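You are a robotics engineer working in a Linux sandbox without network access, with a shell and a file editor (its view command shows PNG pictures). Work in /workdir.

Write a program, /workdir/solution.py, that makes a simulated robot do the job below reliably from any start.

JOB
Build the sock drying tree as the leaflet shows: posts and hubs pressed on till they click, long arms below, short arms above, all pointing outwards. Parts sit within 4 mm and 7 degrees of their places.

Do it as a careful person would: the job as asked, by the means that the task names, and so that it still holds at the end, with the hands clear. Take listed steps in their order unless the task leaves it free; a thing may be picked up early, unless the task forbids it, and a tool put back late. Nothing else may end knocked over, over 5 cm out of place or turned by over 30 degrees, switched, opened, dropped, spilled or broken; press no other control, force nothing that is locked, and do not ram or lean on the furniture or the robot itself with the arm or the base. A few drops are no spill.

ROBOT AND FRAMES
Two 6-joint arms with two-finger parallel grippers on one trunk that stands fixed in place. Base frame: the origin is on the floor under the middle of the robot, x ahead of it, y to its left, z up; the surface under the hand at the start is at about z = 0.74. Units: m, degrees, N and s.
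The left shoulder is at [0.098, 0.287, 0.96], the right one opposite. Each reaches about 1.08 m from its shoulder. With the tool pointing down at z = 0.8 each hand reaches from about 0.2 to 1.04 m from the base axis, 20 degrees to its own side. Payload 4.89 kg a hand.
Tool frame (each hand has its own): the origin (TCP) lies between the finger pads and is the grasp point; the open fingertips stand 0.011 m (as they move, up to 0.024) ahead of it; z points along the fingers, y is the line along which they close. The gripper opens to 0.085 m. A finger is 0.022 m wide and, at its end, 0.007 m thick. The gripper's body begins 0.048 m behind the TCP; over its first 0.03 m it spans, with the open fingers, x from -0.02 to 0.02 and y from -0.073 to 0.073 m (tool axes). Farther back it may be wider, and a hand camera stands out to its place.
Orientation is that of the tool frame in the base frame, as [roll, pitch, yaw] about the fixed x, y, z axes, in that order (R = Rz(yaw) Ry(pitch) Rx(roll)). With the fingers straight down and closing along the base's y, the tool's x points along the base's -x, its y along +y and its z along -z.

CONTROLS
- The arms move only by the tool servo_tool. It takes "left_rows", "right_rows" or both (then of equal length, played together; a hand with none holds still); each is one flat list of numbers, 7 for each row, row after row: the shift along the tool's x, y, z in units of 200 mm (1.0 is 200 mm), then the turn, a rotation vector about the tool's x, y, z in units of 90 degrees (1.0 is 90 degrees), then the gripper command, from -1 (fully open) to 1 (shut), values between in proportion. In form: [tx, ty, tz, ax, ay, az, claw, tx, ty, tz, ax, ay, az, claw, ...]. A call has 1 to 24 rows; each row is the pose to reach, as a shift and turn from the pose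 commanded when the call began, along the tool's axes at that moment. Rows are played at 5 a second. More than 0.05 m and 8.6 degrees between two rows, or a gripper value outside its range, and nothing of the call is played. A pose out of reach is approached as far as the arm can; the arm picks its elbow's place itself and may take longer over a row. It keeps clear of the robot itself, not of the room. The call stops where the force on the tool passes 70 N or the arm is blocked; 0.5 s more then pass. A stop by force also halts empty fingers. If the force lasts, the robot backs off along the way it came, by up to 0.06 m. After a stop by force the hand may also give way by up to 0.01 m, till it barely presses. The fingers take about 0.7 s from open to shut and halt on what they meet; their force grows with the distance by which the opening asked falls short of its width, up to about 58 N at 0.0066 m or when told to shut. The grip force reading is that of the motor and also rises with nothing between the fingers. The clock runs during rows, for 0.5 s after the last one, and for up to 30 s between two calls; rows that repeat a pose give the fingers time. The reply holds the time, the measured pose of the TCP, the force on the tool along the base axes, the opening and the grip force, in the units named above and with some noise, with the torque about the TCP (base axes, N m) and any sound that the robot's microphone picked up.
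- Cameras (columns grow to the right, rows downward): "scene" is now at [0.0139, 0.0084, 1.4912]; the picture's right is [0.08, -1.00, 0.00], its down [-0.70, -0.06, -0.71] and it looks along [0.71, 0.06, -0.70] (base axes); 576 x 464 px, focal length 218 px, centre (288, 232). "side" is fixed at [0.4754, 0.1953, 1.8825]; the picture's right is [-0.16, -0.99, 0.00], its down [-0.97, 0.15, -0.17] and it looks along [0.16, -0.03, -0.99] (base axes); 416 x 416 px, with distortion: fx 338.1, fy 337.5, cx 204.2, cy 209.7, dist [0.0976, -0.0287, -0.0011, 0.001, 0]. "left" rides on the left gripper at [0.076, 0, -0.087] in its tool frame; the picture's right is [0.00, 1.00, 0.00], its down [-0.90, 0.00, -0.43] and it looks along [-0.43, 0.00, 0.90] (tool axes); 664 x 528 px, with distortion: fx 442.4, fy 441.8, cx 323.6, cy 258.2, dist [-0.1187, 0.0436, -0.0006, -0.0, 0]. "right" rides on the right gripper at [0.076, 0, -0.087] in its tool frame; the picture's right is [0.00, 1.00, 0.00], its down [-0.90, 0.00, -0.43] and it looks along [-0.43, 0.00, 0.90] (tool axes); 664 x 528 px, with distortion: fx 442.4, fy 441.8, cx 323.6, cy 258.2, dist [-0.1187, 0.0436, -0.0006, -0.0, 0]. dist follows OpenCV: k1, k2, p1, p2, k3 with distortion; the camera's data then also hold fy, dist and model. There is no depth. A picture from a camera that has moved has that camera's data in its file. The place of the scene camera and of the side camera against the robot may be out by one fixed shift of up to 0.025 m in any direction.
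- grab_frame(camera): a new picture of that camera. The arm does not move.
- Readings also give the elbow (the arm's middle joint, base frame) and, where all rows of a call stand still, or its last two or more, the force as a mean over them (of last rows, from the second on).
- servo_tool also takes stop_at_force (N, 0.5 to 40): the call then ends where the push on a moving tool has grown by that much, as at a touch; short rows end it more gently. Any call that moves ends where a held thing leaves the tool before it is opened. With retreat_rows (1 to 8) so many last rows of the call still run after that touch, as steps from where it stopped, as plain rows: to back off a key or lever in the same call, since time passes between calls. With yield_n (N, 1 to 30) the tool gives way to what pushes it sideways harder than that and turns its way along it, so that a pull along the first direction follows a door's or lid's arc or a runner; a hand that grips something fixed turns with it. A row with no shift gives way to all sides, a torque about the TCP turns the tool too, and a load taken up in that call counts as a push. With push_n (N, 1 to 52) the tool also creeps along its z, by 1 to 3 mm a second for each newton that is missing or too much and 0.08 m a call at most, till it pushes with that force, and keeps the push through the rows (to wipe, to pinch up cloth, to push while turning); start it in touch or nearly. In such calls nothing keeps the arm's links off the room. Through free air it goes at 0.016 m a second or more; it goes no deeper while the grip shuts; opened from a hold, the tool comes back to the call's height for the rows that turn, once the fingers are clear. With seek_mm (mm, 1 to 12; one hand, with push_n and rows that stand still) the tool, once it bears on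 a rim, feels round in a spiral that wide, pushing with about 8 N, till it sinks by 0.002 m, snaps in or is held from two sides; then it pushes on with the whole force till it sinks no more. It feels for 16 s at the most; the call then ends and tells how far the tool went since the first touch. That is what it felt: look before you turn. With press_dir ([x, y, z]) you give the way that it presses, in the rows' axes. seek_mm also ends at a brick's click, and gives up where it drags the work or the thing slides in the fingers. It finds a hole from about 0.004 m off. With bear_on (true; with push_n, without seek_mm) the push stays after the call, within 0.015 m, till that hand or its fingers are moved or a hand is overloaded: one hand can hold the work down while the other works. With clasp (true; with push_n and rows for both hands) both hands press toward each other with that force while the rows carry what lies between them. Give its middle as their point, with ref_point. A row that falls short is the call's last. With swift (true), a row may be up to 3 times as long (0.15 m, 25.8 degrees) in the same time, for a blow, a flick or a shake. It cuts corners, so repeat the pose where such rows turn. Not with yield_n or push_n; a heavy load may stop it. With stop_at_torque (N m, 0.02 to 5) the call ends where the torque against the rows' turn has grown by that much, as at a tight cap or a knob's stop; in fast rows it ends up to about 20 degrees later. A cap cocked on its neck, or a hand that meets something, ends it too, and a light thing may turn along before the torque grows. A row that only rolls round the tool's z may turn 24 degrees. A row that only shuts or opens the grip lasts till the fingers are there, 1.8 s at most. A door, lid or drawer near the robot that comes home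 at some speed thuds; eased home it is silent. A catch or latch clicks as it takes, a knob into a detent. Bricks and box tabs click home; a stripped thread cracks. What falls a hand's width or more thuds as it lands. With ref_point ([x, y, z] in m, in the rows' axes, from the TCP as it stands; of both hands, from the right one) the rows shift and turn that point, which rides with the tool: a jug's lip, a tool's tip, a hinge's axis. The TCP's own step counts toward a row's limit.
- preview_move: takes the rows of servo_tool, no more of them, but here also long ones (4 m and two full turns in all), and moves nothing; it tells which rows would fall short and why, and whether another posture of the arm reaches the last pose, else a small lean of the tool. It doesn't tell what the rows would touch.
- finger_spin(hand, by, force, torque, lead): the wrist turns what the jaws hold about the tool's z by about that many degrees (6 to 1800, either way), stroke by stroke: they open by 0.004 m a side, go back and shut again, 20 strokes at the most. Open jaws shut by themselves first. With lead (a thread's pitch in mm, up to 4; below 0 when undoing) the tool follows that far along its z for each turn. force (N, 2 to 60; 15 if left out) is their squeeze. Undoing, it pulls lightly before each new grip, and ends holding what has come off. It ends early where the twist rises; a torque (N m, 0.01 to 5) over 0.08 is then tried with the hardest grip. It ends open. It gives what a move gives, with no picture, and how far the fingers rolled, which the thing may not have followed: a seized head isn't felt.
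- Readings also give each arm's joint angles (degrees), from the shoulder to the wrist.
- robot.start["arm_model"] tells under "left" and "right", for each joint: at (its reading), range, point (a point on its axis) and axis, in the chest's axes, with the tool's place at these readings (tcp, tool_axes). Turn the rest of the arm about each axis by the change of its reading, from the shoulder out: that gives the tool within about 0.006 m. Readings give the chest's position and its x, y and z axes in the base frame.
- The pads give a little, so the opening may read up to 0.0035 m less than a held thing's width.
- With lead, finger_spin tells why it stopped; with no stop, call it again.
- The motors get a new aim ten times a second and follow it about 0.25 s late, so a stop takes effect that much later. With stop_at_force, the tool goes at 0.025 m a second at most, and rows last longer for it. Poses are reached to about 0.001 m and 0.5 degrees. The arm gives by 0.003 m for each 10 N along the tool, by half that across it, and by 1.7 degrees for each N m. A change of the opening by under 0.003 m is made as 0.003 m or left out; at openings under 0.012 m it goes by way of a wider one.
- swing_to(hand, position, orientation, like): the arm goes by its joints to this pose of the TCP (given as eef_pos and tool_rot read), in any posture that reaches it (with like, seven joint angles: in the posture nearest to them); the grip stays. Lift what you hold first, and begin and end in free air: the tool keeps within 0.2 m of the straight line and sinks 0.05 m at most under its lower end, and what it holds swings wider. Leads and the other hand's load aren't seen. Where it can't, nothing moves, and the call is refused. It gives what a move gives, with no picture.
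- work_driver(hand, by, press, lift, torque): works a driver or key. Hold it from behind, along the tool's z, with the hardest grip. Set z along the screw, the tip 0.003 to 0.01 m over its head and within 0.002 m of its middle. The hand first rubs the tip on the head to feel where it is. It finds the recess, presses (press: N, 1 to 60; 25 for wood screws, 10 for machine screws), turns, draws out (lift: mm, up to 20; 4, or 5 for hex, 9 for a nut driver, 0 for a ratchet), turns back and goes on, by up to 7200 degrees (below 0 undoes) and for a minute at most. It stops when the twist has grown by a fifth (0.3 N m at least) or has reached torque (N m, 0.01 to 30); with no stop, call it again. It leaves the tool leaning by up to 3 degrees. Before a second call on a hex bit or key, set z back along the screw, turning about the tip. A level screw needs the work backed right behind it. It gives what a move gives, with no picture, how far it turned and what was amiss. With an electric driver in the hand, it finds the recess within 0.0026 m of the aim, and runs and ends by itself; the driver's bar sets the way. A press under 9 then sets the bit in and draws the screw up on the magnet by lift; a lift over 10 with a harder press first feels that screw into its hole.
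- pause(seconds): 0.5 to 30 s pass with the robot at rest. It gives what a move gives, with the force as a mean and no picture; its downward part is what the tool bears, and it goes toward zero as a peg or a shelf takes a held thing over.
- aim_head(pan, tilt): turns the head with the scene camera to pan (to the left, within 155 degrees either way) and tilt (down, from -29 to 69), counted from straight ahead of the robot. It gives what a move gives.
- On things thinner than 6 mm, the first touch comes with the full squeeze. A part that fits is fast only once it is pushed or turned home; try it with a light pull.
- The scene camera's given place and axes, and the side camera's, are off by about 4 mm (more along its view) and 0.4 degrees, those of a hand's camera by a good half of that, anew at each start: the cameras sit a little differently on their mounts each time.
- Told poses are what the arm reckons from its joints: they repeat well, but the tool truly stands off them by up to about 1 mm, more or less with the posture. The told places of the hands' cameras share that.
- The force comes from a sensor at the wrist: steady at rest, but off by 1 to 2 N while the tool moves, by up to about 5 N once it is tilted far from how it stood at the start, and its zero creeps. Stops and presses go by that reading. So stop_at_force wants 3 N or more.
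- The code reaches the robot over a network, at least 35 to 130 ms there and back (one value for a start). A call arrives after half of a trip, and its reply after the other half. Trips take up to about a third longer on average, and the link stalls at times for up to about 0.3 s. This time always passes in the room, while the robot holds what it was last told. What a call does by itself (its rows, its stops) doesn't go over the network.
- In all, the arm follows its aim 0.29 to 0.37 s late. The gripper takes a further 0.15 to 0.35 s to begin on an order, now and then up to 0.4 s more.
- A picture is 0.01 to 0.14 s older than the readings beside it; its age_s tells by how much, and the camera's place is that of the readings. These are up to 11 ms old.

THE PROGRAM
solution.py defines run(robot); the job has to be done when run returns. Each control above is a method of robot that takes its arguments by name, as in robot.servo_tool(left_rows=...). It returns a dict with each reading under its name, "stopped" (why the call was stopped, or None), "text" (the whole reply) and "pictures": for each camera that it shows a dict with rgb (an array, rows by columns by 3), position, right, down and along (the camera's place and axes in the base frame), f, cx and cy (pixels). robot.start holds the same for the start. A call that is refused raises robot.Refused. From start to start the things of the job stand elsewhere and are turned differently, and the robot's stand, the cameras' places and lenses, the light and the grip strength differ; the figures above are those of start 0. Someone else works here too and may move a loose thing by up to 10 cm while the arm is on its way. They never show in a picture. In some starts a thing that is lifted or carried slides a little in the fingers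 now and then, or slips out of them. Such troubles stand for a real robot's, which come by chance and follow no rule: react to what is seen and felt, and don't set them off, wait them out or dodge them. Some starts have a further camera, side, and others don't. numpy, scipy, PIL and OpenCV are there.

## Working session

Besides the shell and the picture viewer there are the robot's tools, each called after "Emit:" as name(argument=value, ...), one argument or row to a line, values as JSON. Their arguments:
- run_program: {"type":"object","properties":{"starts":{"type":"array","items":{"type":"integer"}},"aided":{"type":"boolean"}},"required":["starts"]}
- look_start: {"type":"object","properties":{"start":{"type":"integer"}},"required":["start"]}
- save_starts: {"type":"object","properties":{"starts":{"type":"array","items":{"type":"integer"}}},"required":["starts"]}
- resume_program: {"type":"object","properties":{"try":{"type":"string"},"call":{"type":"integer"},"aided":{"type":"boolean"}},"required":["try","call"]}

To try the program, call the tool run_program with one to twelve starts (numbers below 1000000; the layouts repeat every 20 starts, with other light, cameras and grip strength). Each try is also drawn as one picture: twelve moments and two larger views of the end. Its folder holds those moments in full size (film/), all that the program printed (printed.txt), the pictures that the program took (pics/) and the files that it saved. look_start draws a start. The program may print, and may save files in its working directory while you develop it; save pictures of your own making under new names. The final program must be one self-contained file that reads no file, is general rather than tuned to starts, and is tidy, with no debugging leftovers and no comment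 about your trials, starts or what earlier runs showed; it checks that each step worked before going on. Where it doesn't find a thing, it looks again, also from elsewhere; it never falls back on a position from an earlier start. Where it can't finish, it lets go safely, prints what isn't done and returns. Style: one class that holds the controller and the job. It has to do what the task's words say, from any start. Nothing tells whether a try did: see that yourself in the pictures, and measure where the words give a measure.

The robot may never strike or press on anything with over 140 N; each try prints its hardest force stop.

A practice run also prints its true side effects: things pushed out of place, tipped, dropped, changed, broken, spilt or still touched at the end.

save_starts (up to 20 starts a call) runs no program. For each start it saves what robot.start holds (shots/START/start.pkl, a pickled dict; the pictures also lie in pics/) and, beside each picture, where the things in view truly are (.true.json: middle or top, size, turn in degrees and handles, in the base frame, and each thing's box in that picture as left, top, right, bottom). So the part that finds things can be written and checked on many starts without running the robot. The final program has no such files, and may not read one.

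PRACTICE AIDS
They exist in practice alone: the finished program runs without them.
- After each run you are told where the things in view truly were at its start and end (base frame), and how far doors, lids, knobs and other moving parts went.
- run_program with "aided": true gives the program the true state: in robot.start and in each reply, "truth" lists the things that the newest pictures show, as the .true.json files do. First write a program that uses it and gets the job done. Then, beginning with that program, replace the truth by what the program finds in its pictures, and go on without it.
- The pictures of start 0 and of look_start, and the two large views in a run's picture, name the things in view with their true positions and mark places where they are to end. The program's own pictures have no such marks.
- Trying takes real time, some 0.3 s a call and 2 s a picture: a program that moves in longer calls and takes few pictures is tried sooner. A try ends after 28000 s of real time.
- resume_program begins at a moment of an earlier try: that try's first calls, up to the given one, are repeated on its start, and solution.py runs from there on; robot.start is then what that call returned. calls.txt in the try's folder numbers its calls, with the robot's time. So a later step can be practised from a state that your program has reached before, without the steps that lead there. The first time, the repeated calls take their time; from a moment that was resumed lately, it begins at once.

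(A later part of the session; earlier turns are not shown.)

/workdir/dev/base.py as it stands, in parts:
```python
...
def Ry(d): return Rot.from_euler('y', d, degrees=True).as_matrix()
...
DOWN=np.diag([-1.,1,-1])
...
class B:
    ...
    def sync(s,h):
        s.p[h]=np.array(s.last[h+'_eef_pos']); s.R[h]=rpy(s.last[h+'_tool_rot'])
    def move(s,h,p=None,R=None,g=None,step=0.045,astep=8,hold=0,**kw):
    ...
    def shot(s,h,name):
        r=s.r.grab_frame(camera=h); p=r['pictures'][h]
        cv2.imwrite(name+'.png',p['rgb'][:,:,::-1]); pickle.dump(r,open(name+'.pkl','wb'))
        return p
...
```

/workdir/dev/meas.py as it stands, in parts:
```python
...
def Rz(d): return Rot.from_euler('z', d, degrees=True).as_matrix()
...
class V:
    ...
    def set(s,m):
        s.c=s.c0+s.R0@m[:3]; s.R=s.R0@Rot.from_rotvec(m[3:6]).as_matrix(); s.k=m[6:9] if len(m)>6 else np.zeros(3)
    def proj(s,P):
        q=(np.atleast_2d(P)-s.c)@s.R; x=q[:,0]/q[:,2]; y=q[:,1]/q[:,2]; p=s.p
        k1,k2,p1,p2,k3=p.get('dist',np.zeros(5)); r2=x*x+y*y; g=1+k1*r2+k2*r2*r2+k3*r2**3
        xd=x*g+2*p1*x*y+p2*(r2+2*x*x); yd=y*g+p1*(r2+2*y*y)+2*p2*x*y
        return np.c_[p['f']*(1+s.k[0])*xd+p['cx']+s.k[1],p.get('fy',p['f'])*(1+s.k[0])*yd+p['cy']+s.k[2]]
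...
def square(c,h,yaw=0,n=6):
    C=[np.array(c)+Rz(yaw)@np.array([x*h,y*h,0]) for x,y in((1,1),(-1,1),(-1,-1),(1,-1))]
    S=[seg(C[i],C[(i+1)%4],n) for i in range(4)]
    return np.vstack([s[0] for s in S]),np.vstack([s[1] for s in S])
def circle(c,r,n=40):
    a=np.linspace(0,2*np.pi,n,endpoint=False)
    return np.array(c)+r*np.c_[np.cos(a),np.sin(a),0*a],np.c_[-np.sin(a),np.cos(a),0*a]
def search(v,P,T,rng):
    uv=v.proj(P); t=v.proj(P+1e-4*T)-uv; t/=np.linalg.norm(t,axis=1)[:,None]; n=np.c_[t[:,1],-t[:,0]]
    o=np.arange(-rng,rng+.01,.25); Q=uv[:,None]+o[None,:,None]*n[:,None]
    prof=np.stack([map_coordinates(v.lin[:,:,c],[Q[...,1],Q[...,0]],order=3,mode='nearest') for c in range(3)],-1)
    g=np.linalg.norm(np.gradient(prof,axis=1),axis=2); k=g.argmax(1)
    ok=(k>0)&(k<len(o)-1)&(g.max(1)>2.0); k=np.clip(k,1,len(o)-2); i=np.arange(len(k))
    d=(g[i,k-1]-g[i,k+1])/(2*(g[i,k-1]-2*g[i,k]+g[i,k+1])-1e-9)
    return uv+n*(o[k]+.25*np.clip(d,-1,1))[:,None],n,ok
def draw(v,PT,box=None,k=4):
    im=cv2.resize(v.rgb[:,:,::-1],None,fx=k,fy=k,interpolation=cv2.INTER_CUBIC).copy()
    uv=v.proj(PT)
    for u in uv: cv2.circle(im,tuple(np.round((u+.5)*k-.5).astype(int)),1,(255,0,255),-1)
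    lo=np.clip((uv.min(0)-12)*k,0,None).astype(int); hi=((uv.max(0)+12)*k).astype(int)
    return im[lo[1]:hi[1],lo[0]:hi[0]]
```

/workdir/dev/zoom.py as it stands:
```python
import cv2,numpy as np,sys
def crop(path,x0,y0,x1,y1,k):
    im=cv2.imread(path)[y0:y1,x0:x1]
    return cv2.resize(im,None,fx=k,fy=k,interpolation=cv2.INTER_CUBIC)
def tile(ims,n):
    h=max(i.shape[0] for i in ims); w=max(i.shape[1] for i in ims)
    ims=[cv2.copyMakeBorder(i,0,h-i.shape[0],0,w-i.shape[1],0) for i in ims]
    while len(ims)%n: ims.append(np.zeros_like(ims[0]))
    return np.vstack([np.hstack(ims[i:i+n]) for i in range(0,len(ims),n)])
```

```bash
cd /workdir; cat > dev/m2.py <<'E'
import sys; sys.path.insert(0,'dev')
from meas import *; from zoom import tile
np.set_printoptions(precision=4,suppress=True,linewidth=200)
d='runs/003_start2/'
names=['mid_0','mid_1','mid_2','mid_3','foot_0','foot_1','foot_2','foot_3','knob_0','knob_1','knob_2','knob_3']
Vs={n:V(d+n+'.pkl','right') for n in names}
P0=dict(m0=0,m1=0,m2=0,m3=0,m4=0,m5=0,hx=.561,hy=-.078,hyaw=1,hz=.764,hr=.0217,hh=.0047,sz=.786,sh=.0077,fx=.726,fy=-.083,fyaw=-14,fz=.782,fh=.0097,dz=.756,dr=.085,kx=.765,ky=-.471,kyaw=-141+45,kz=.764)
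fixed=set()
keys=[k for k in P0 if k not in fixed]
def model(n,p):
    L=[]
    if n.startswith('mid'):
        c=np.array([p['hx'],p['hy'],p['hz']])
        hs={'mid_0':(0,1,2,3),'mid_1':(1,2,3),'mid_2':(0,2,3),'mid_3':(2,3)}[n]
        for k in hs: L.append(square(c+Rz(p['hyaw']+90*k)@[p['hr'],0,0],p['hh'],p['hyaw'],4))
        L.append(square([c[0],c[1],p['sz']],p['sh'],p['hyaw']+45))
    elif n.startswith('knob'):
        c=np.array([p['kx'],p['ky'],p['kz']]); v=Vs[n]
        o=sorted(range(4),key=lambda k:np.linalg.norm(c+Rz(-96+90*k)@[.02,0,0]-v.c0))[:3 if n in('knob_0','knob_3') else 2]
        for k in o: L.append(square(c+Rz(p['kyaw']+90*k)@[p['hr'],0,0],p['hh'],p['kyaw'],4))
    else:
        L.append(square([p['fx'],p['fy'],p['fz']],p['fh'],p['fyaw'],8))
        if n!='foot_3': L.append(circle([p['fx'],p['fy'],p['dz']],p['dr']))
    return np.vstack([l[0] for l in L]),np.vstack([l[1] for l in L])
x=np.array([P0[k] for k in keys],float)
def par(x): p=dict(P0); p.update(zip(keys,x)); return p
for rng in (7,5,4,3,2,2):
    p=par(x); M={}
    for n,v in Vs.items():
        v.set(np.array([p[f'm{i}'] for i in range(6)])); P,T=model(n,p); q,nn,ok=search(v,P,T,rng)
        ok&=(q[:,1]>2)&(q[:,1]<326); M[n]=(q,nn,ok)
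    def res(x,split=False):
        p=par(x); R=[]
        for n,v in Vs.items():
            v.set(np.array([p[f'm{i}'] for i in range(6)])); P,T=model(n,p); q,nn,ok=M[n]
            R.append(((v.proj(P)-q)*nn).sum(1)[ok])
        if split: return R
        return np.concatenate(R+[[(p['sz']-.786)*1e3,(p['fz']-.782)*1e3]])
    x=least_squares(res,x,loss='cauchy',f_scale=rng/5,x_scale='jac').x
print({k:round(float(v),5) for k,v in par(x).items()})
print({n:round(float(np.median(np.abs(r))),2) for n,r in zip(Vs,res(x,True))})
cv2.imwrite('view/a.png',tile([cv2.resize(draw(v,model(n,par(x))[0]),(400,400)) for n,v in Vs.items()],4))
E
python3 dev/m2.py
```

```text
{'m0': 0.00151, 'm1': -0.00135, 'm2': -0.00267, 'm3': -0.0034, 'm4': 0.00605, 'm5': -0.00276, 'hx': 0.56051, 'hy': -0.07819, 'hyaw': 1.69479, 'hz': 0.76669, 'hr': 0.02156, 'hh': 0.00476, 'sz': 0.78665, 'sh': 0.00779, 'fx': 0.7255, 'fy': -0.08302, 'fyaw': -13.44278, 'fz': 0.78268, 'fh': 0.00982, 'dz': 0.75262, 'dr': 0.0861, 'kx': 0.76143, 'ky': -0.46886, 'kyaw': -95.45691, 'kz': 0.76414}
{'mid_0': 0.34, 'mid_1': 0.21, 'mid_2': 0.14, 'mid_3': 0.26, 'foot_0': 0.25, 'foot_1': 0.15, 'foot_2': 0.17, 'foot_3': 0.45, 'knob_0': 0.26, 'knob_1': 0.48, 'knob_2': 0.23, 'knob_3': 0.54}
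```

View /workdir/view/a.png

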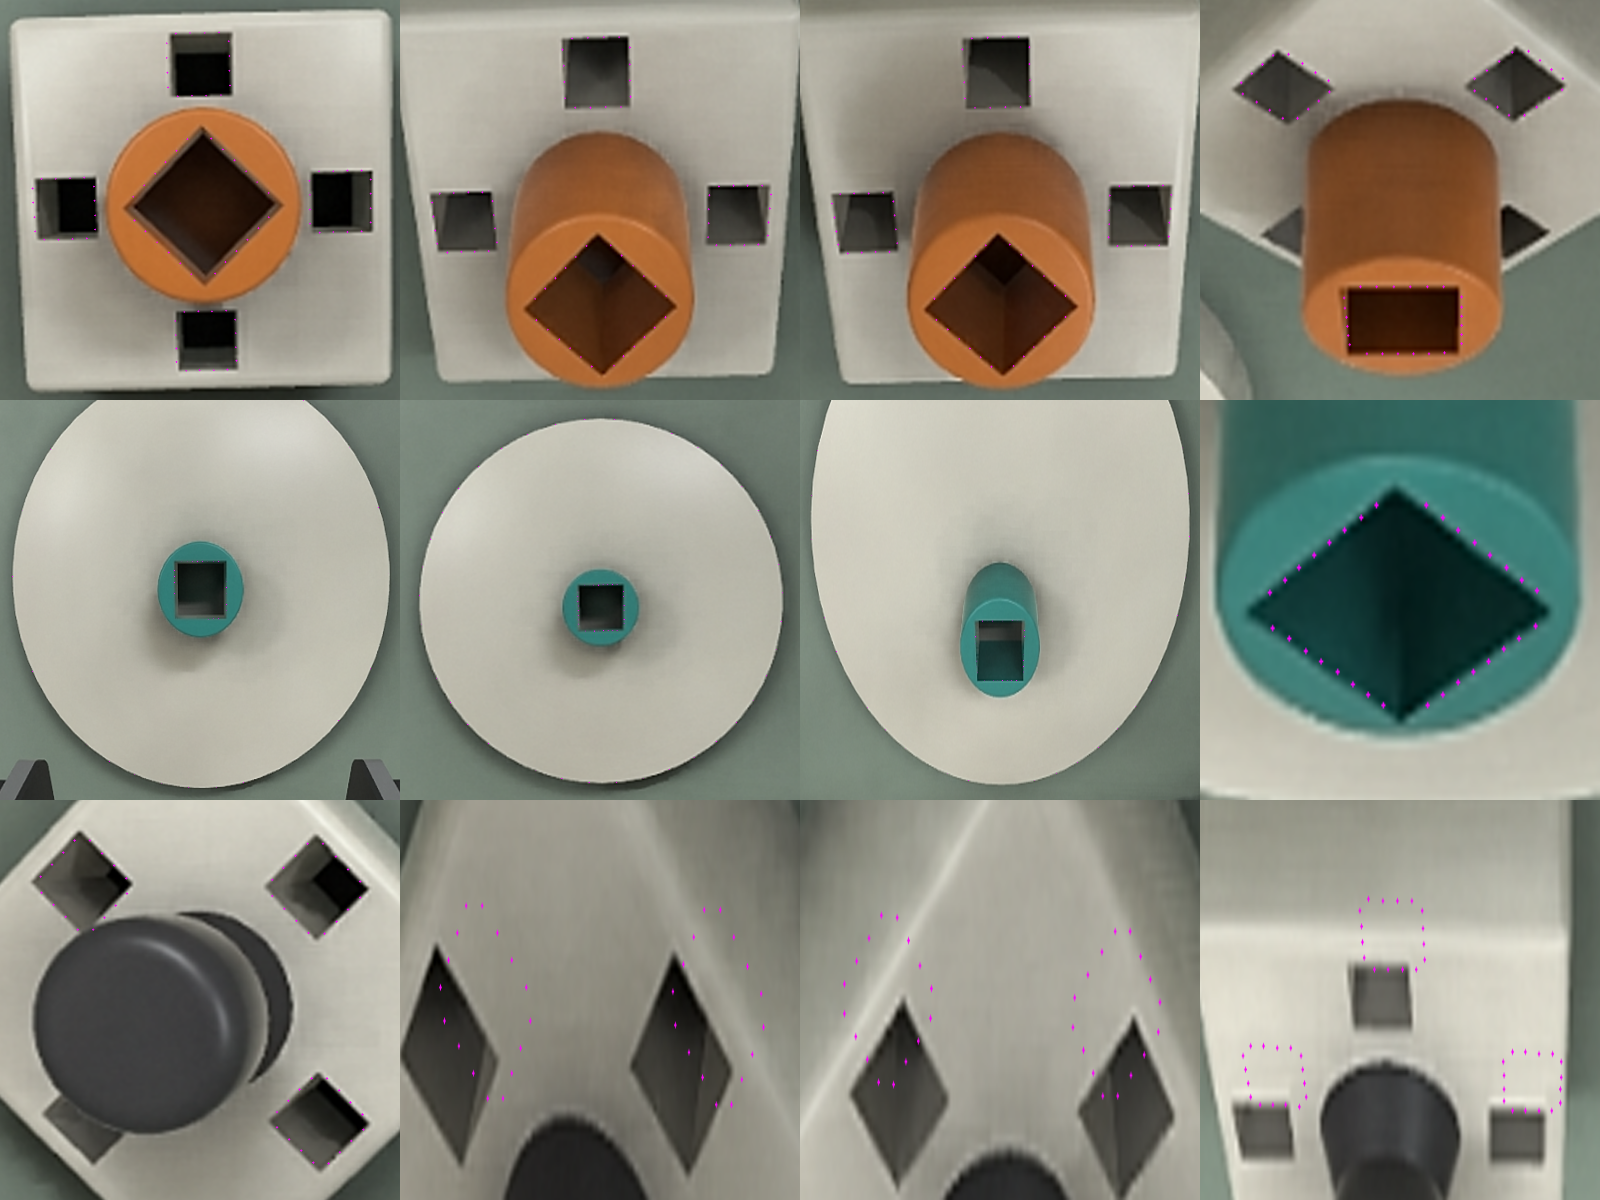

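```bash
cd /workdir; cat > dev/m3.py <<'E'
import sys; sys.path.insert(0,'dev')
from meas import *; from zoom import tile
np.set_printoptions(precision=4,suppress=True,linewidth=200)
d='runs/003_start2/'
mr=np.array([0.00151,-0.00135,-0.00267,-0.0034,0.00605,-0.00276])
def ortho(v,o,a,b,ar,br,k=8):
    A=np.arange(ar[0],ar[1],1/k); Bv=np.arange(br[1],br[0],-1/k)
    G=o+A[None,:,None]*1e-3*a+Bv[:,None,None]*1e-3*b
    uv=v.proj(G.reshape(-1,3)).reshape(len(Bv),len(A),2).astype(np.float32)
    im=cv2.remap(v.rgb[:,:,::-1].copy(),uv[...,0],uv[...,1],cv2.INTER_CUBIC)
    im=np.clip(im*1.4,0,255).astype(np.uint8)
    for x in range(int(np.ceil(ar[0]/5)*5),ar[1],5):
        X=int((x-ar[0])*k); im[::4,X]=(255,255,255) if x%10==0 else (0,0,0)
        if x%10==0: cv2.putText(im,str(x),(X+2,12),0,.4,(0,255,255),1)
    for y in range(int(np.ceil(br[0]/5)*5)+5,br[1],5):
        Y=int((br[1]-y)*k); im[Y,::4]=(255,255,255) if y%10==0 else (0,0,0)
        if y%10==0: cv2.putText(im,str(y),(2,Y-2),0,.4,(0,255,255),1)
    return im
Z=np.array([0,0,1.])
ims=[]
v=V(d+'short_2.pkl','right'); v.set(mr); R=Rz(140); o=np.array([.715,-.272,.74])
ims.append(ortho(v,o+R[:,1]*.006,R[:,0],Z,(-75,75),(-10,45)))
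v=V(d+'short_0.pkl','right'); v.set(mr)
ims.append(ortho(v,o+Z*.034,R[:,0],R[:,1],(-75,75),(-20,20)))
v=V(d+'long_2.pkl','left'); R=Rz(31); o=np.array([.599,.454,.74])
ims.append(ortho(v,o+R[:,1]*.006,R[:,0],Z,(-95,95),(-10,45)))
cv2.imwrite('view/a.png',tile(ims,1))
E
python3 dev/m3.py
```

```text
(no output)
```

View /workdir/view/a.png

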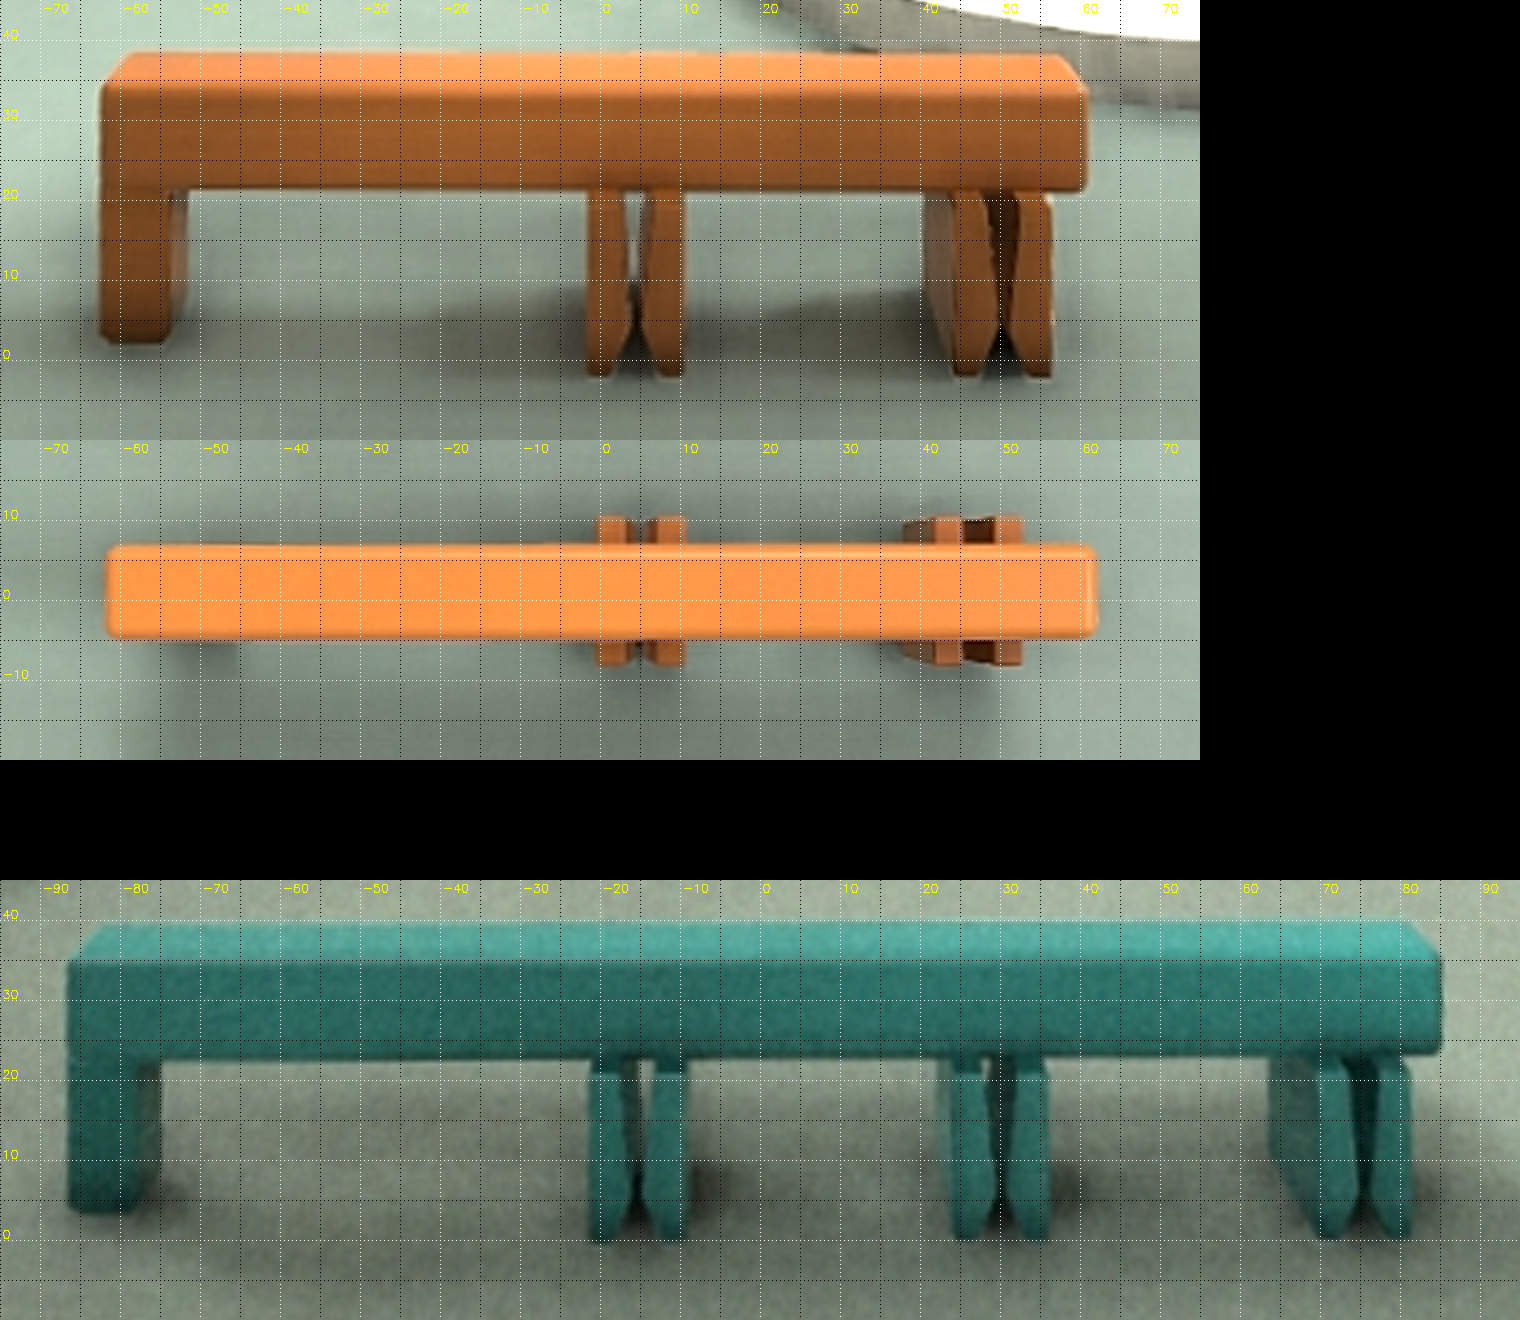

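```bash
cd /workdir; cat > dev/e3.py <<'E'
def show(b,h,tag):
    r=b.last; L=[l for l in r['text'].split('\n') if not any(l.startswith(k) for k in ('time','left_','right_','chest','head','left j','right j'))]
    print(tag,r['time'],r[h+'_eef_pos'],r[h+'_tool_rot'],'F',r[h+'_ft_force'],'T',r[h+'_torque'],'w',r[h+'_width'],r[h+'_grip_force'],L,[k for k in r if not k.startswith(('left','right','chest','head')) and k not in('text','stopped','time','truth','pictures')])
def G(w): return 1-2*w/0.085
def near(a,step,ref=0): return ref+(a-ref+step/2)%step-step/2
def run(robot):
    b=B(robot)
    def T(name):
        r=robot.grab_frame(camera='side'); return [t for t in r['truth'] if t['name']==name]
    T0={t['name']:t for t in robot.start['truth']}
    def go(h,p,yaw,g=None,**kw):
        b.move(h,p,Rz(yaw)@DOWN,g,**kw)
    def fine(h,p,yaw):
        b.sync(h); go(h,p,yaw,hold=1)
    b.move('right',[0.45,-0.45,1.08])
    h='left'; t=T0['thick post']; f=T0['round foot']; x,y,_=t['centre']; yaw=near(t['yaw'],90)
    go(h,[x,y,0.93],yaw,G(0.045)); b.shot(h,'p_hover')
    for i in range(3): b.last=robot.pause(seconds=0.5); show(b,h,'rest')
    go(h,[x,y,0.828],yaw); fine(h,[x,y,0.828],yaw); show(b,h,'at'); b.shot(h,'p_at')
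    go(h,[x,y,0.828],yaw,1); show(b,h,'shut'); b.shot(h,'p_shut')
    go(h,[x,y,0.90],yaw); show(b,h,'lift'); b.shot(h,'p_lift')
    x,y,_=f['centre']; yaw=near(f['yaw'],90)
    go(h,[x,y,0.90],yaw); b.shot(h,'p_over'); go(h,[x,y,0.876],yaw); fine(h,[x,y,0.876],yaw); show(b,h,'above');b.shot(h,'p_above')
    go(h,[x,y,0.835],yaw,step=0.003,stop_at_force=6); show(b,h,'touch'); b.shot(h,'p_touch')
    for n in (10,20,30,45):
        b.last=robot.servo_tool(left_rows=[0,0,0,0,0,0,1]*8,push_n=n); show(b,h,f'push{n}')
    b.sync(h); b.shot(h,'p_pushed'); print(T('thick post'))
    b.move(h,g=G(0.05)); show(b,h,'open'); b.move(h,b.p[h]+[0,0,0.1]); b.shot(h,'p_done'); print(T('thick post'))
    go(h,[0.45,0.45,1.08],0)
    h='right'; t=T0['middle hub']; x,y,_=t['centre']; yaw=near(t['yaw'],90)
    go(h,[x,y,0.87],yaw,-1); b.shot(h,'h_hover')
    t=T('middle hub')[0]; x,y,_=t['centre']; yaw=near(t['yaw'],90)
    go(h,[x,y,0.87],yaw,-1); go(h,[x,y,0.768],yaw); fine(h,[x,y,0.768],yaw); b.shot(h,'h_at')
    go(h,[x,y,0.768],yaw,1); show(b,h,'shut'); b.shot(h,'h_shut')
    go(h,[x,y,0.92],yaw); show(b,h,'lift'); b.shot(h,'h_lift')
    t=T('thick post')[0]; top=t['foot_top_z'][1]
    x,y,_=f['centre']; yaw=near(f['yaw'],90)
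    go(h,[x,y,0.92],yaw); b.shot(h,'h_over'); go(h,[x,y,top+0.034],yaw); fine(h,[x,y,top+0.034],yaw); show(b,h,'above');b.shot(h,'h_above')
    go(h,[x,y,top],yaw,step=0.003,stop_at_force=6); show(b,h,'touch'); b.shot(h,'h_touch')
    for n in (10,20,30,45):
        b.last=robot.servo_tool(right_rows=[0,0,0,0,0,0,1]*8,push_n=n); show(b,h,f'push{n}')
    b.sync(h); b.shot(h,'h_pushed')
    b.move(h,g=-1); show(b,h,'open'); b.move(h,b.p[h]+[0,0,0.1]); b.shot(h,'h_done'); print(T('middle hub'))
    go(h,[0.45,-0.45,1.08],0)
E
cat dev/base.py dev/e3.py > solution.py
```

```text
(no output)
```

Emit:
run_program(
  starts=[3],
  aided=true,
)

```text
start 3: the program ran to its end; ended at 69 s after 60 calls; force stops 0; side effects: none; picture: runs/004_start3/film.png
truly, at the start (base frame, m): round foot middle [0.657, 0.114, 0.761], turned -152.0 degrees; long arm middle [0.468, -0.002, 0.757], turned -78.0 degrees; long arm middle [0.452, 0.213, 0.757], turned -68.0 degrees; long arm middle [0.492, 0.436, 0.757], turned 19.0 degrees; long arm middle [0.575, 0.536, 0.757], turned -157.0 degrees; short arm middle [0.462, -0.195, 0.757], turned -27.0 degrees; short arm middle [0.452, -0.39, 0.757], turned -72.0 degrees; short arm middle [0.704, -0.106, 0.757], turned -16.0 degrees; short arm middle [0.479, -0.131, 0.757], turned 1.0 degrees; thick post middle [0.803, 0.371, 0.79], turned -56.0 degrees; middle hub middle [0.658, -0.202, 0.763], turned 168.0 degrees; thin post middle [0.839, 0.318, 0.79], turned -101.0 degrees; knob hub middle [0.679, -0.359, 0.766], turned -81.0 degrees; post holder middle [0.821, 0.344, 0.752], turned -56.0 degrees; leaflet middle [0.944, 0.05, 0.873], turned -90.0 degrees
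truly, at the end (base frame, m): round foot middle [0.658, 0.115, 0.761], turned -152.0 degrees; long arm middle [0.468, -0.002, 0.757], turned -78.0 degrees; long arm middle [0.452, 0.213, 0.757], turned -68.0 degrees; long arm middle [0.492, 0.436, 0.757], turned 19.0 degrees; long arm middle [0.575, 0.536, 0.757], turned -157.0 degrees; short arm middle [0.462, -0.195, 0.757], turned -27.0 degrees; short arm middle [0.452, -0.39, 0.757], turned -72.0 degrees; short arm middle [0.704, -0.106, 0.757], turned -16.0 degrees; short arm middle [0.479, -0.131, 0.757], turned 1.0 degrees; thick post middle [0.658, 0.115, 0.812], turned -62.0 degrees; middle hub middle [0.658, 0.115, 0.867], turned -152.0 degrees; thin post middle [0.839, 0.318, 0.79], turned -101.0 degrees; knob hub middle [0.679, -0.359, 0.766], turned -81.0 degrees; brown carton back bottom flap middle [0.41, -0.691, 0.865], turned to 0.1 degrees (shut 90.0, open 0.0); brown carton back wall middle [0.501, -0.69, 0.865], turned to 90.0 degrees (shut 90.0, open 0.0); brown carton back top flap middle [0.592, -0.691, 0.865], turned to 0.2 degrees (shut 90.0, open 0.0)
truly, parts that move: brown carton back bottom flap turns from 90 (shut) to 0 (open) degrees: 0.1 at the start, 0.1 to 0.1 on the way, 0.1 at the end; brown carton back wall turns from 90 (shut) to 0 (open) degrees: 90 at the start, 90 to 90 on the way, 90 at the end; brown carton back top flap turns from 90 (shut) to 0 (open) degrees: 0.2 at the start, 0.2 to 0.2 on the way, 0.2 at the end
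sh10 21.9 [0.657, 0.1137, 0.8513] [-180.0, 0.2, -152.0] F [-1.7, -0.1, 8.5] T [0.0, 0.14, 0.04] w 0.0189 60.4 [] []
push20 24.2 [0.657, 0.114, 0.8503] [-179.9, 0.1, -152.0] F [-3.5, -0.5, 19.5] T [-0.03, 0.34, 0.05] w 0.0189 60.4 ['heard: snap'] ['heard']
push30 26.5 [0.6571, 0.1139, 0.8502] [-179.9, 0.2, -152.0] F [-5.8, 0.1, 28.1] T [0.03, 0.37, 0.05] w 0.0189 60.9 [] []
push45 28.8 [0.6575, 0.1141, 0.8454] [-179.9, 0.7, -151.9] F [-9.8, 3.8, 41.3] T [0.17, 0.23, 0.06] w 0.0189 61.0 [] []
[{'name': 'thick post', 'centre': [0.658, 0.115, 0.812], 'size': [0.019, 0.019, 0.1], 'yaw': -62.0, 'tilt': 0, 'foot_top_z': [0.762, 0.862]}]
open 31.3 [0.6576, 0.1142, 0.8454] [-179.9, 0.7, -151.9] F [0.3, 0.3, 0.4] T [-0.03, 0.04, 0.02] w 0.0504 0.1 [] []
[{'name': 'thick post', 'centre': [0.658, 0.115, 0.812], 'size': [0.019, 0.019, 0.1], 'yaw': -62.0, 'tilt': 0, 'foot_top_z': [0.762, 0.862]}]
shut 43.7 [0.6576, -0.202, 0.7683] [180.0, 0.0, 168.0] F [0.4, 0.8, 0.3] T [-0.1, 0.06, -0.02] w 0.0592 60.0 [] []
lift 45.3 [0.6574, -0.2023, 0.9202] [180.0, 0.0, 168.0] F [0.0, 0.5, -0.2] T [-0.07, 0.0, -0.03] w 0.0592 60.0 [] []
above 50.0 [0.6579, 0.1136, 0.8955] [180.0, -0.1, -151.8] F [-0.3, 0.5, -0.1] T [-0.08, -0.06, -0.02] w 0.0592 59.6 [] []
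STOP stopped in row 10 (right hand): the force on the tool changed by as much as was asked; the commanded pose now lies on the row's line, as far along as the tool got
touch 52.7 [0.6577, 0.114, 0.8735] [179.9, -0.1, -151.7] F [-0.5, 0.6, 1.1] T [-0.07, -0.04, -0.01] w 0.0592 60.0 ["stopped in row 10 (right hand): the force on the tool changed by as much as was asked; the commanded pose now lies on the row's line, as far along as the tool got"] ['stopped in row 10 (right hand)']
push10 55.1 [0.6578, 0.1141, 0.8734] [-180.0, 0.0, -151.7] F [-2.1, -0.7, 9.8] T [-0.11, 0.03, -0.01] w 0.0592 60.2 [] []
push20 57.4 [0.6577, 0.1142, 0.8733] [-180.0, 0.0, -151.7] F [-4.1, -2.3, 19.5] T [-0.18, 0.12, 0.01] w 0.0592 59.9 [] []
push30 59.7 [0.6577, 0.1141, 0.8732] [179.9, 0.2, -151.7] F [-5.8, -1.8, 30.6] T [-0.16, 0.22, 0.0] w 0.0592 60.0 [] []
push45 62.0 [0.6573, 0.1142, 0.8722] [180.0, 0.7, -151.7] F [-8.3, -4.3, 43.3] T [-0.13, 0.19, -0.03] w 0.0589 60.6 ['heard: snap'] ['heard']
open 64.4 [0.6574, 0.1141, 0.8722] [179.9, 0.8, -151.7] F [0.2, 0.3, 0.2] T [-0.04, 0.02, -0.01] w 0.0851 0.0 [] []
[{'name': 'middle hub', 'centre': [0.658, 0.115, 0.867], 'size': [0.059, 0.059, 0.046], 'yaw': -152.0, 'tilt': 0, 'foot_top_z': [0.844, 0.89]}]
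```

```bash
cd /workdir; head -14 runs/004_start3/printed.txt | cut -c1-260; python3 -c "
import sys; sys.path.insert(0,'dev')
from zoom import *
d='runs/004_start3/'
ims=[cv2.resize(cv2.imread(d+n+'.png'),None,fx=.75,fy=.75,interpolation=cv2.INTER_AREA) for n in 'p_hover p_shut p_over p_above p_pushed p_done h_hover h_shut h_over h_above h_pushed h_done'.split()]
cv2.imwrite('view/a.png',tile(ims,3))
"
```

```text
rest 5.0 [0.8034, 0.371, 0.9294] [180.0, -0.3, -146.0] F [-0.1, -0.1, 0.0] T [0.0, -0.05, 0.02] w 0.0451 0.0 [] []
rest 6.0 [0.8034, 0.371, 0.9294] [180.0, -0.3, -146.0] F [0.0, -0.5, 0.2] T [0.05, -0.03, 0.01] w 0.0451 0.0 [] []
rest 7.1 [0.8034, 0.371, 0.9294] [180.0, -0.3, -146.0] F [-0.4, -0.5, -0.1] T [0.05, -0.08, 0.02] w 0.0451 0.1 [] []
at 9.5 [0.8023, 0.3708, 0.8282] [-179.9, -0.1, -146.0] F [0.0, -0.2, 0.3] T [0.03, -0.01, 0.03] w 0.0451 0.1 [] []
shut 11.2 [0.8023, 0.3708, 0.8282] [-179.9, -0.1, -146.0] F [0.1, -0.3, 0.3] T [0.03, -0.01, 0.01] w 0.0189 60.9 [] []
lift 12.4 [0.8024, 0.3711, 0.9007] [-179.9, -0.1, -146.0] F [-0.2, -0.5, -0.5] T [0.07, -0.04, 0.01] w 0.0189 61.2 [] []
above 16.8 [0.6563, 0.1139, 0.8757] [179.9, -0.1, -152.0] F [0.6, -0.4, 0.4] T [0.06, 0.07, 0.05] w 0.0189 61.2 [] []
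STOP stopped in row 11 (left hand): the force on the tool changed by as much as was asked; the commanded pose now lies on the row's line, as far along as the tool got
touch 19.6 [0.6566, 0.1141, 0.8515] [-179.9, 0.3, -152.0] F [0.3, -0.4, 0.2] T [0.01, 0.06, 0.03] w 0.0189 60.6 ["stopped in row 11 (left hand): the force on the tool changed by as much as was asked; the commanded pose now lies on the row's line, as far along 
push10 21.9 [0.657, 0.1137, 0.8513] [-180.0, 0.2, -152.0] F [-1.7, -0.1, 8.5] T [0.0, 0.14, 0.04] w 0.0189 60.4 [] []
push20 24.2 [0.657, 0.114, 0.8503] [-179.9, 0.1, -152.0] F [-3.5, -0.5, 19.5] T [-0.03, 0.34, 0.05] w 0.0189 60.4 ['heard: snap'] ['heard']
push30 26.5 [0.6571, 0.1139, 0.8502] [-179.9, 0.2, -152.0] F [-5.8, 0.1, 28.1] T [0.03, 0.37, 0.05] w 0.0189 60.9 [] []
push45 28.8 [0.6575, 0.1141, 0.8454] [-179.9, 0.7, -151.9] F [-9.8, 3.8, 41.3] T [0.17, 0.23, 0.06] w 0.0189 61.0 [] []
[{'name': 'thick post', 'centre': [0.658, 0.115, 0.812], 'size': [0.019, 0.019, 0.1], 'yaw': -62.0, 'tilt': 0, 'foot_top_z': [0.762, 0.862]}]
```

View /workdir/view/a.png

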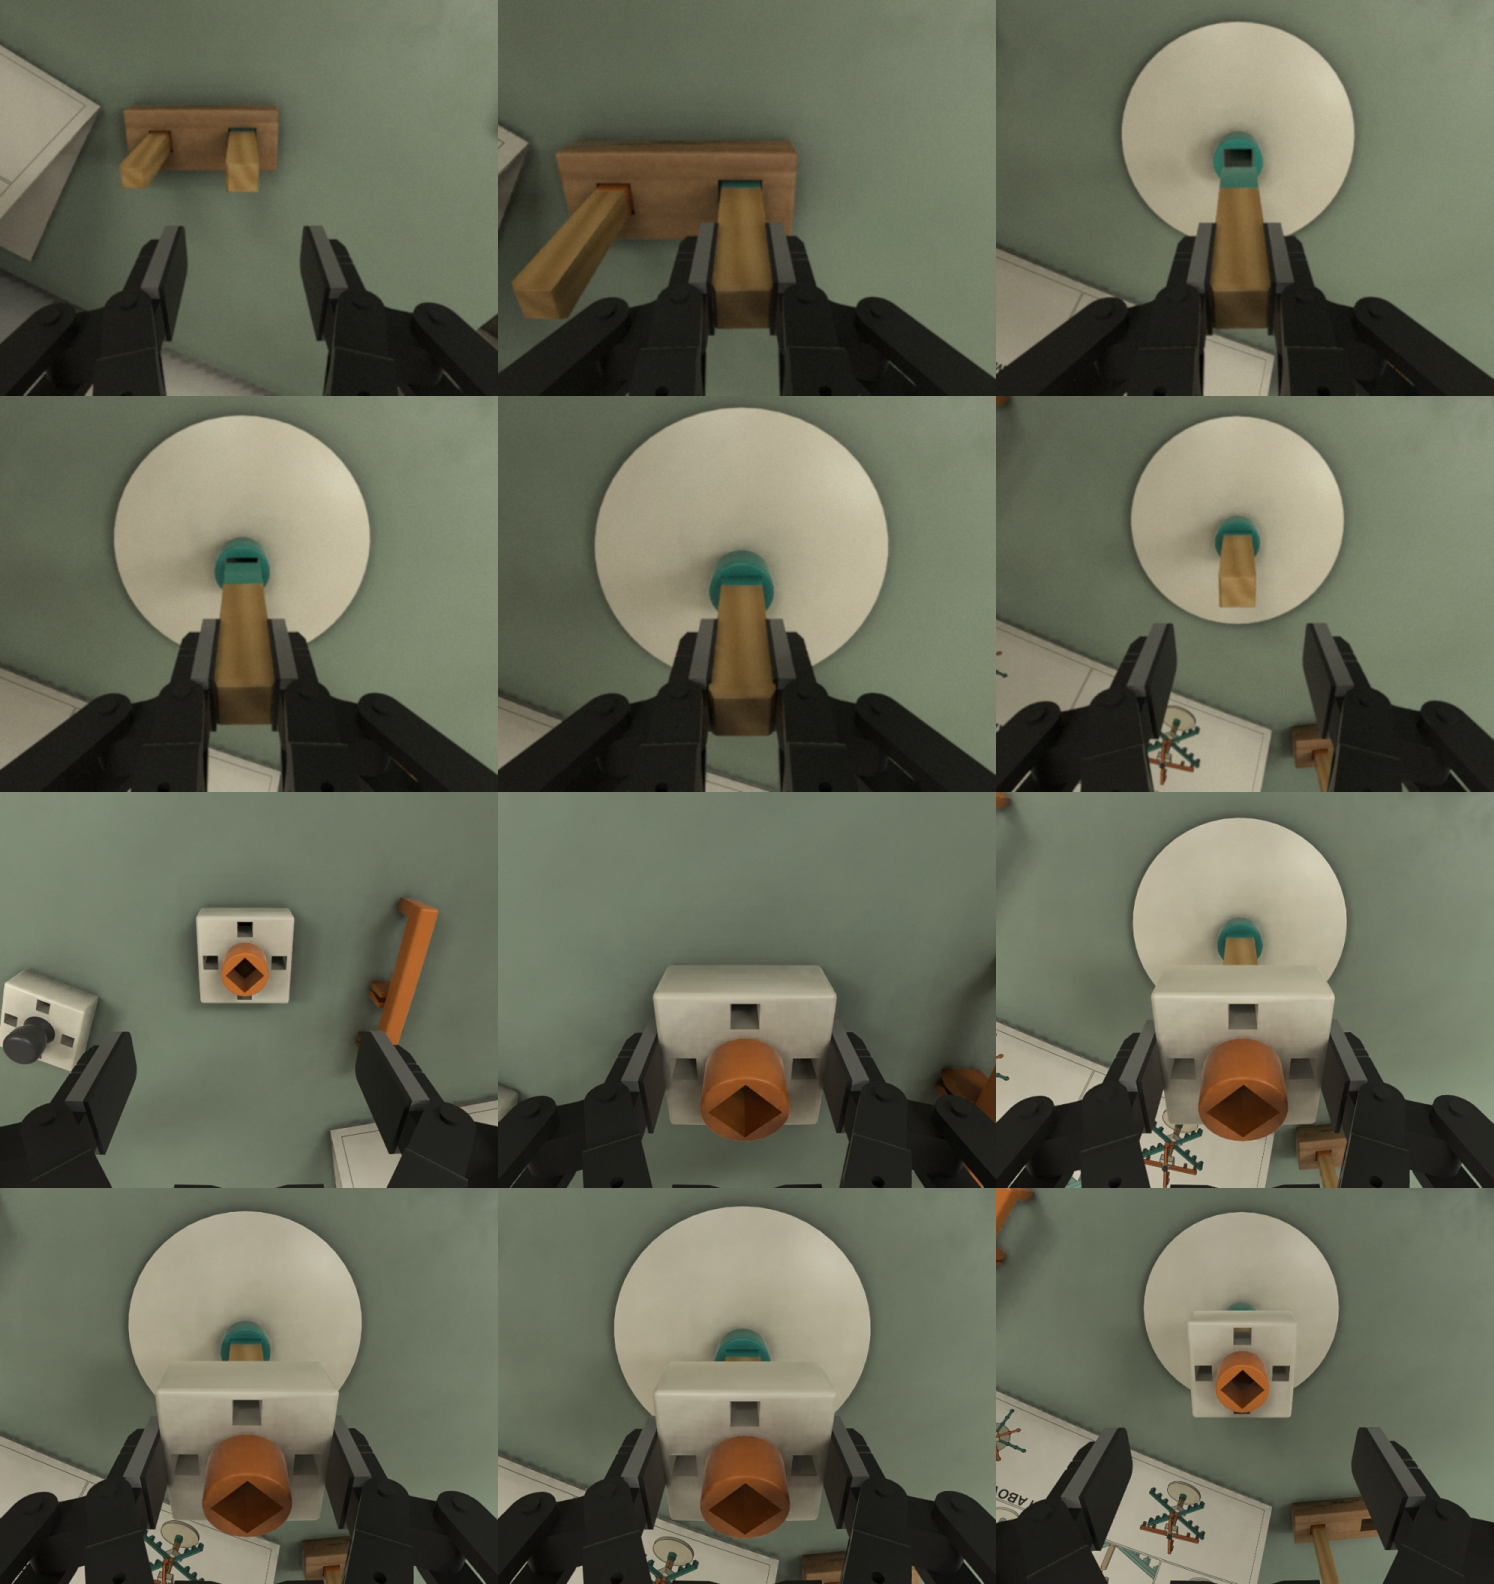

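```bash
cd /workdir; cat > dev/e4.py <<'E'
def show(b,h,tag):
    r=b.last
    print(tag,r[h+'_eef_pos'],r[h+'_tool_rot'],'F',r[h+'_ft_force'],'T',r[h+'_torque'],'w',r[h+'_width'],r.get('heard'))
def G(w): return 1-2*w/0.085
def near(a,step,ref=0): return ref+(a-ref+step/2)%step-step/2
def run(robot):
    b=B(robot)
    def T(name):
        r=robot.grab_frame(camera='scene'); return [t for t in r['truth'] if t['name']==name]
    def cur(h): return np.degrees(np.arctan2(-b.R[h][1,0],-b.R[h][0,0]))
    def go(h,p,yaw,g=None,**kw):
        y0=cur(h)
        if abs(yaw-y0)>170: b.move(h,(b.p[h]+p)/2,Rz((yaw+y0)/2)@DOWN,g)
        b.move(h,p,Rz(yaw)@DOWN,g,**kw)
    def fine(h,p,yaw):
        b.sync(h); go(h,p,yaw,hold=1)
    def U(a): return np.array([np.cos(np.radians(a)),np.sin(np.radians(a)),0])
    C=np.array([0.658,0.115,0])
    def arm(h,c,yaw,L,a,top,tag,off=0.035,err=(0,0)):
        p=np.array(c)+U(yaw)*(-L/2+0.0045+off); p[2]=0.775
        go(h,[p[0],p[1],top+0.1],yaw,G(0.034)); go(h,[p[0],p[1],0.86],yaw); b.shot(h,tag+'_hover')
        go(h,p,yaw); fine(h,p,yaw); go(h,p,yaw,1); show(b,h,'shut'); b.shot(h,tag+'_shut')
        go(h,[p[0],p[1],top+0.08],yaw)
        q=C+U(a)*(0.0215+off+err[0])+U(a+90)*err[1]; q[2]=top+0.08
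        go(h,q,a); b.shot(h,tag+'_over'); q[2]=top+0.013+0.02+0.005; go(h,q,a); fine(h,q,a); show(b,h,'above'); b.shot(h,tag+'_above')
        q[2]=top+0.008; go(h,q,a,step=0.003,stop_at_force=4); show(b,h,'touch')
        for n in (5,10):
            b.last=robot.servo_tool(**{h+'_rows':[0,0,0,0,0,0,1]*6},push_n=n); show(b,h,f'push{n}')
        b.sync(h); b.shot(h,tag+'_pushed')
        b.move(h,g=G(0.034)); b.move(h,b.p[h]+[0,0,0.08]); b.shot(h,tag+'_done')
    arm('left',[0.492,0.436,0.757],19,0.1745,28,0.87,'a1')
    print([t for t in T('long arm') if t['centre'][2]>.8])
    arm('left',[0.452,0.213,0.757],-68,0.1745,-62,0.87,'a2',0.03,(0.001,0.001))
    print([t for t in T('long arm') if t['centre'][2]>.8])
    h='left'; x,y=0.839,0.318; yaw=near(-56,90)
    go(h,[x,y,0.97],yaw,G(0.04));go(h,[x,y,0.828],yaw); fine(h,[x,y,0.828],yaw)
    go(h,[x,y,0.828],yaw,1); show(b,h,'shut'); b.shot(h,'p_shut')
    go(h,[x,y,1.01],yaw); show(b,h,'lift'); b.shot(h,'p_lift')
    x,y,_=C; yaw=near(28+45,90)
    go(h,[x,y,1.01],yaw); b.shot(h,'p_over'); go(h,[x,y,0.984],yaw); fine(h,[x,y,0.984],yaw); show(b,h,'above');b.shot(h,'p_above')
    go(h,[x,y,0.94],yaw,step=0.003,stop_at_force=6); show(b,h,'touch'); b.shot(h,'p_touch')
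    for n in (10,20,30,45):
        b.last=robot.servo_tool(left_rows=[0,0,0,0,0,0,1]*8,push_n=n); show(b,h,f'push{n}')
        if b.last.get('heard'): break
    b.sync(h); b.shot(h,'p_pushed')
    b.move(h,g=G(0.05)); show(b,h,'open'); b.move(h,b.p[h]+[0,0,0.1]); b.shot(h,'p_done'); t=T('thin post')[0]; print(t); top=t['foot_top_z'][1]
    go(h,[0.45,0.45,1.08],0)
    h='right'; x,y=0.679,-0.359; yaw=near(-81+45,90)
    go(h,[x,y,0.87],yaw,-1); b.shot(h,'h_hover')
    go(h,[x,y,0.768],yaw); fine(h,[x,y,0.768],yaw)
    go(h,[x,y,0.768],yaw,1); show(b,h,'shut'); b.shot(h,'h_shut')
    go(h,[x,y,1.03],yaw); show(b,h,'lift'); b.shot(h,'h_lift')
    x,y,_=C; yaw=near(28+45,90)
    go(h,[x,y,1.03],yaw); b.shot(h,'h_over'); go(h,[x,y,top+0.034],yaw); fine(h,[x,y,top+0.034],yaw); show(b,h,'above');b.shot(h,'h_above')
    go(h,[x,y,top],yaw,step=0.003,stop_at_force=6); show(b,h,'touch')
    for n in (10,20,30,45):
        b.last=robot.servo_tool(right_rows=[0,0,0,0,0,0,1]*8,push_n=n); show(b,h,f'push{n}')
        if b.last.get('heard'): break
    b.sync(h); b.shot(h,'h_pushed')
    b.move(h,g=-1); b.move(h,b.p[h]+[0,0,0.1]); b.shot(h,'h_done'); t=T('knob hub')[0]; print(t)
    arm('right',[0.462,-0.195,0.757],-27,0.1245,-17,t['foot_top_z'][0]+0.026,'a3')
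    print([t for t in T('short arm') if t['centre'][2]>.8])
    go('right',[0.45,-0.25,1.12],0)
    go('left',[0.45,0.1,1.02],0,G(0.034))
    b.move('right',[0.45,-0.2,1.08],Rz(90)@Ry(-60)@DOWN); b.shot('right','grip1')
    go('left',[0.45,0.1,1.02],90); b.shot('right','grip2')
E
cat dev/base.py dev/e4.py > solution.py
```

```text
(no output)
```

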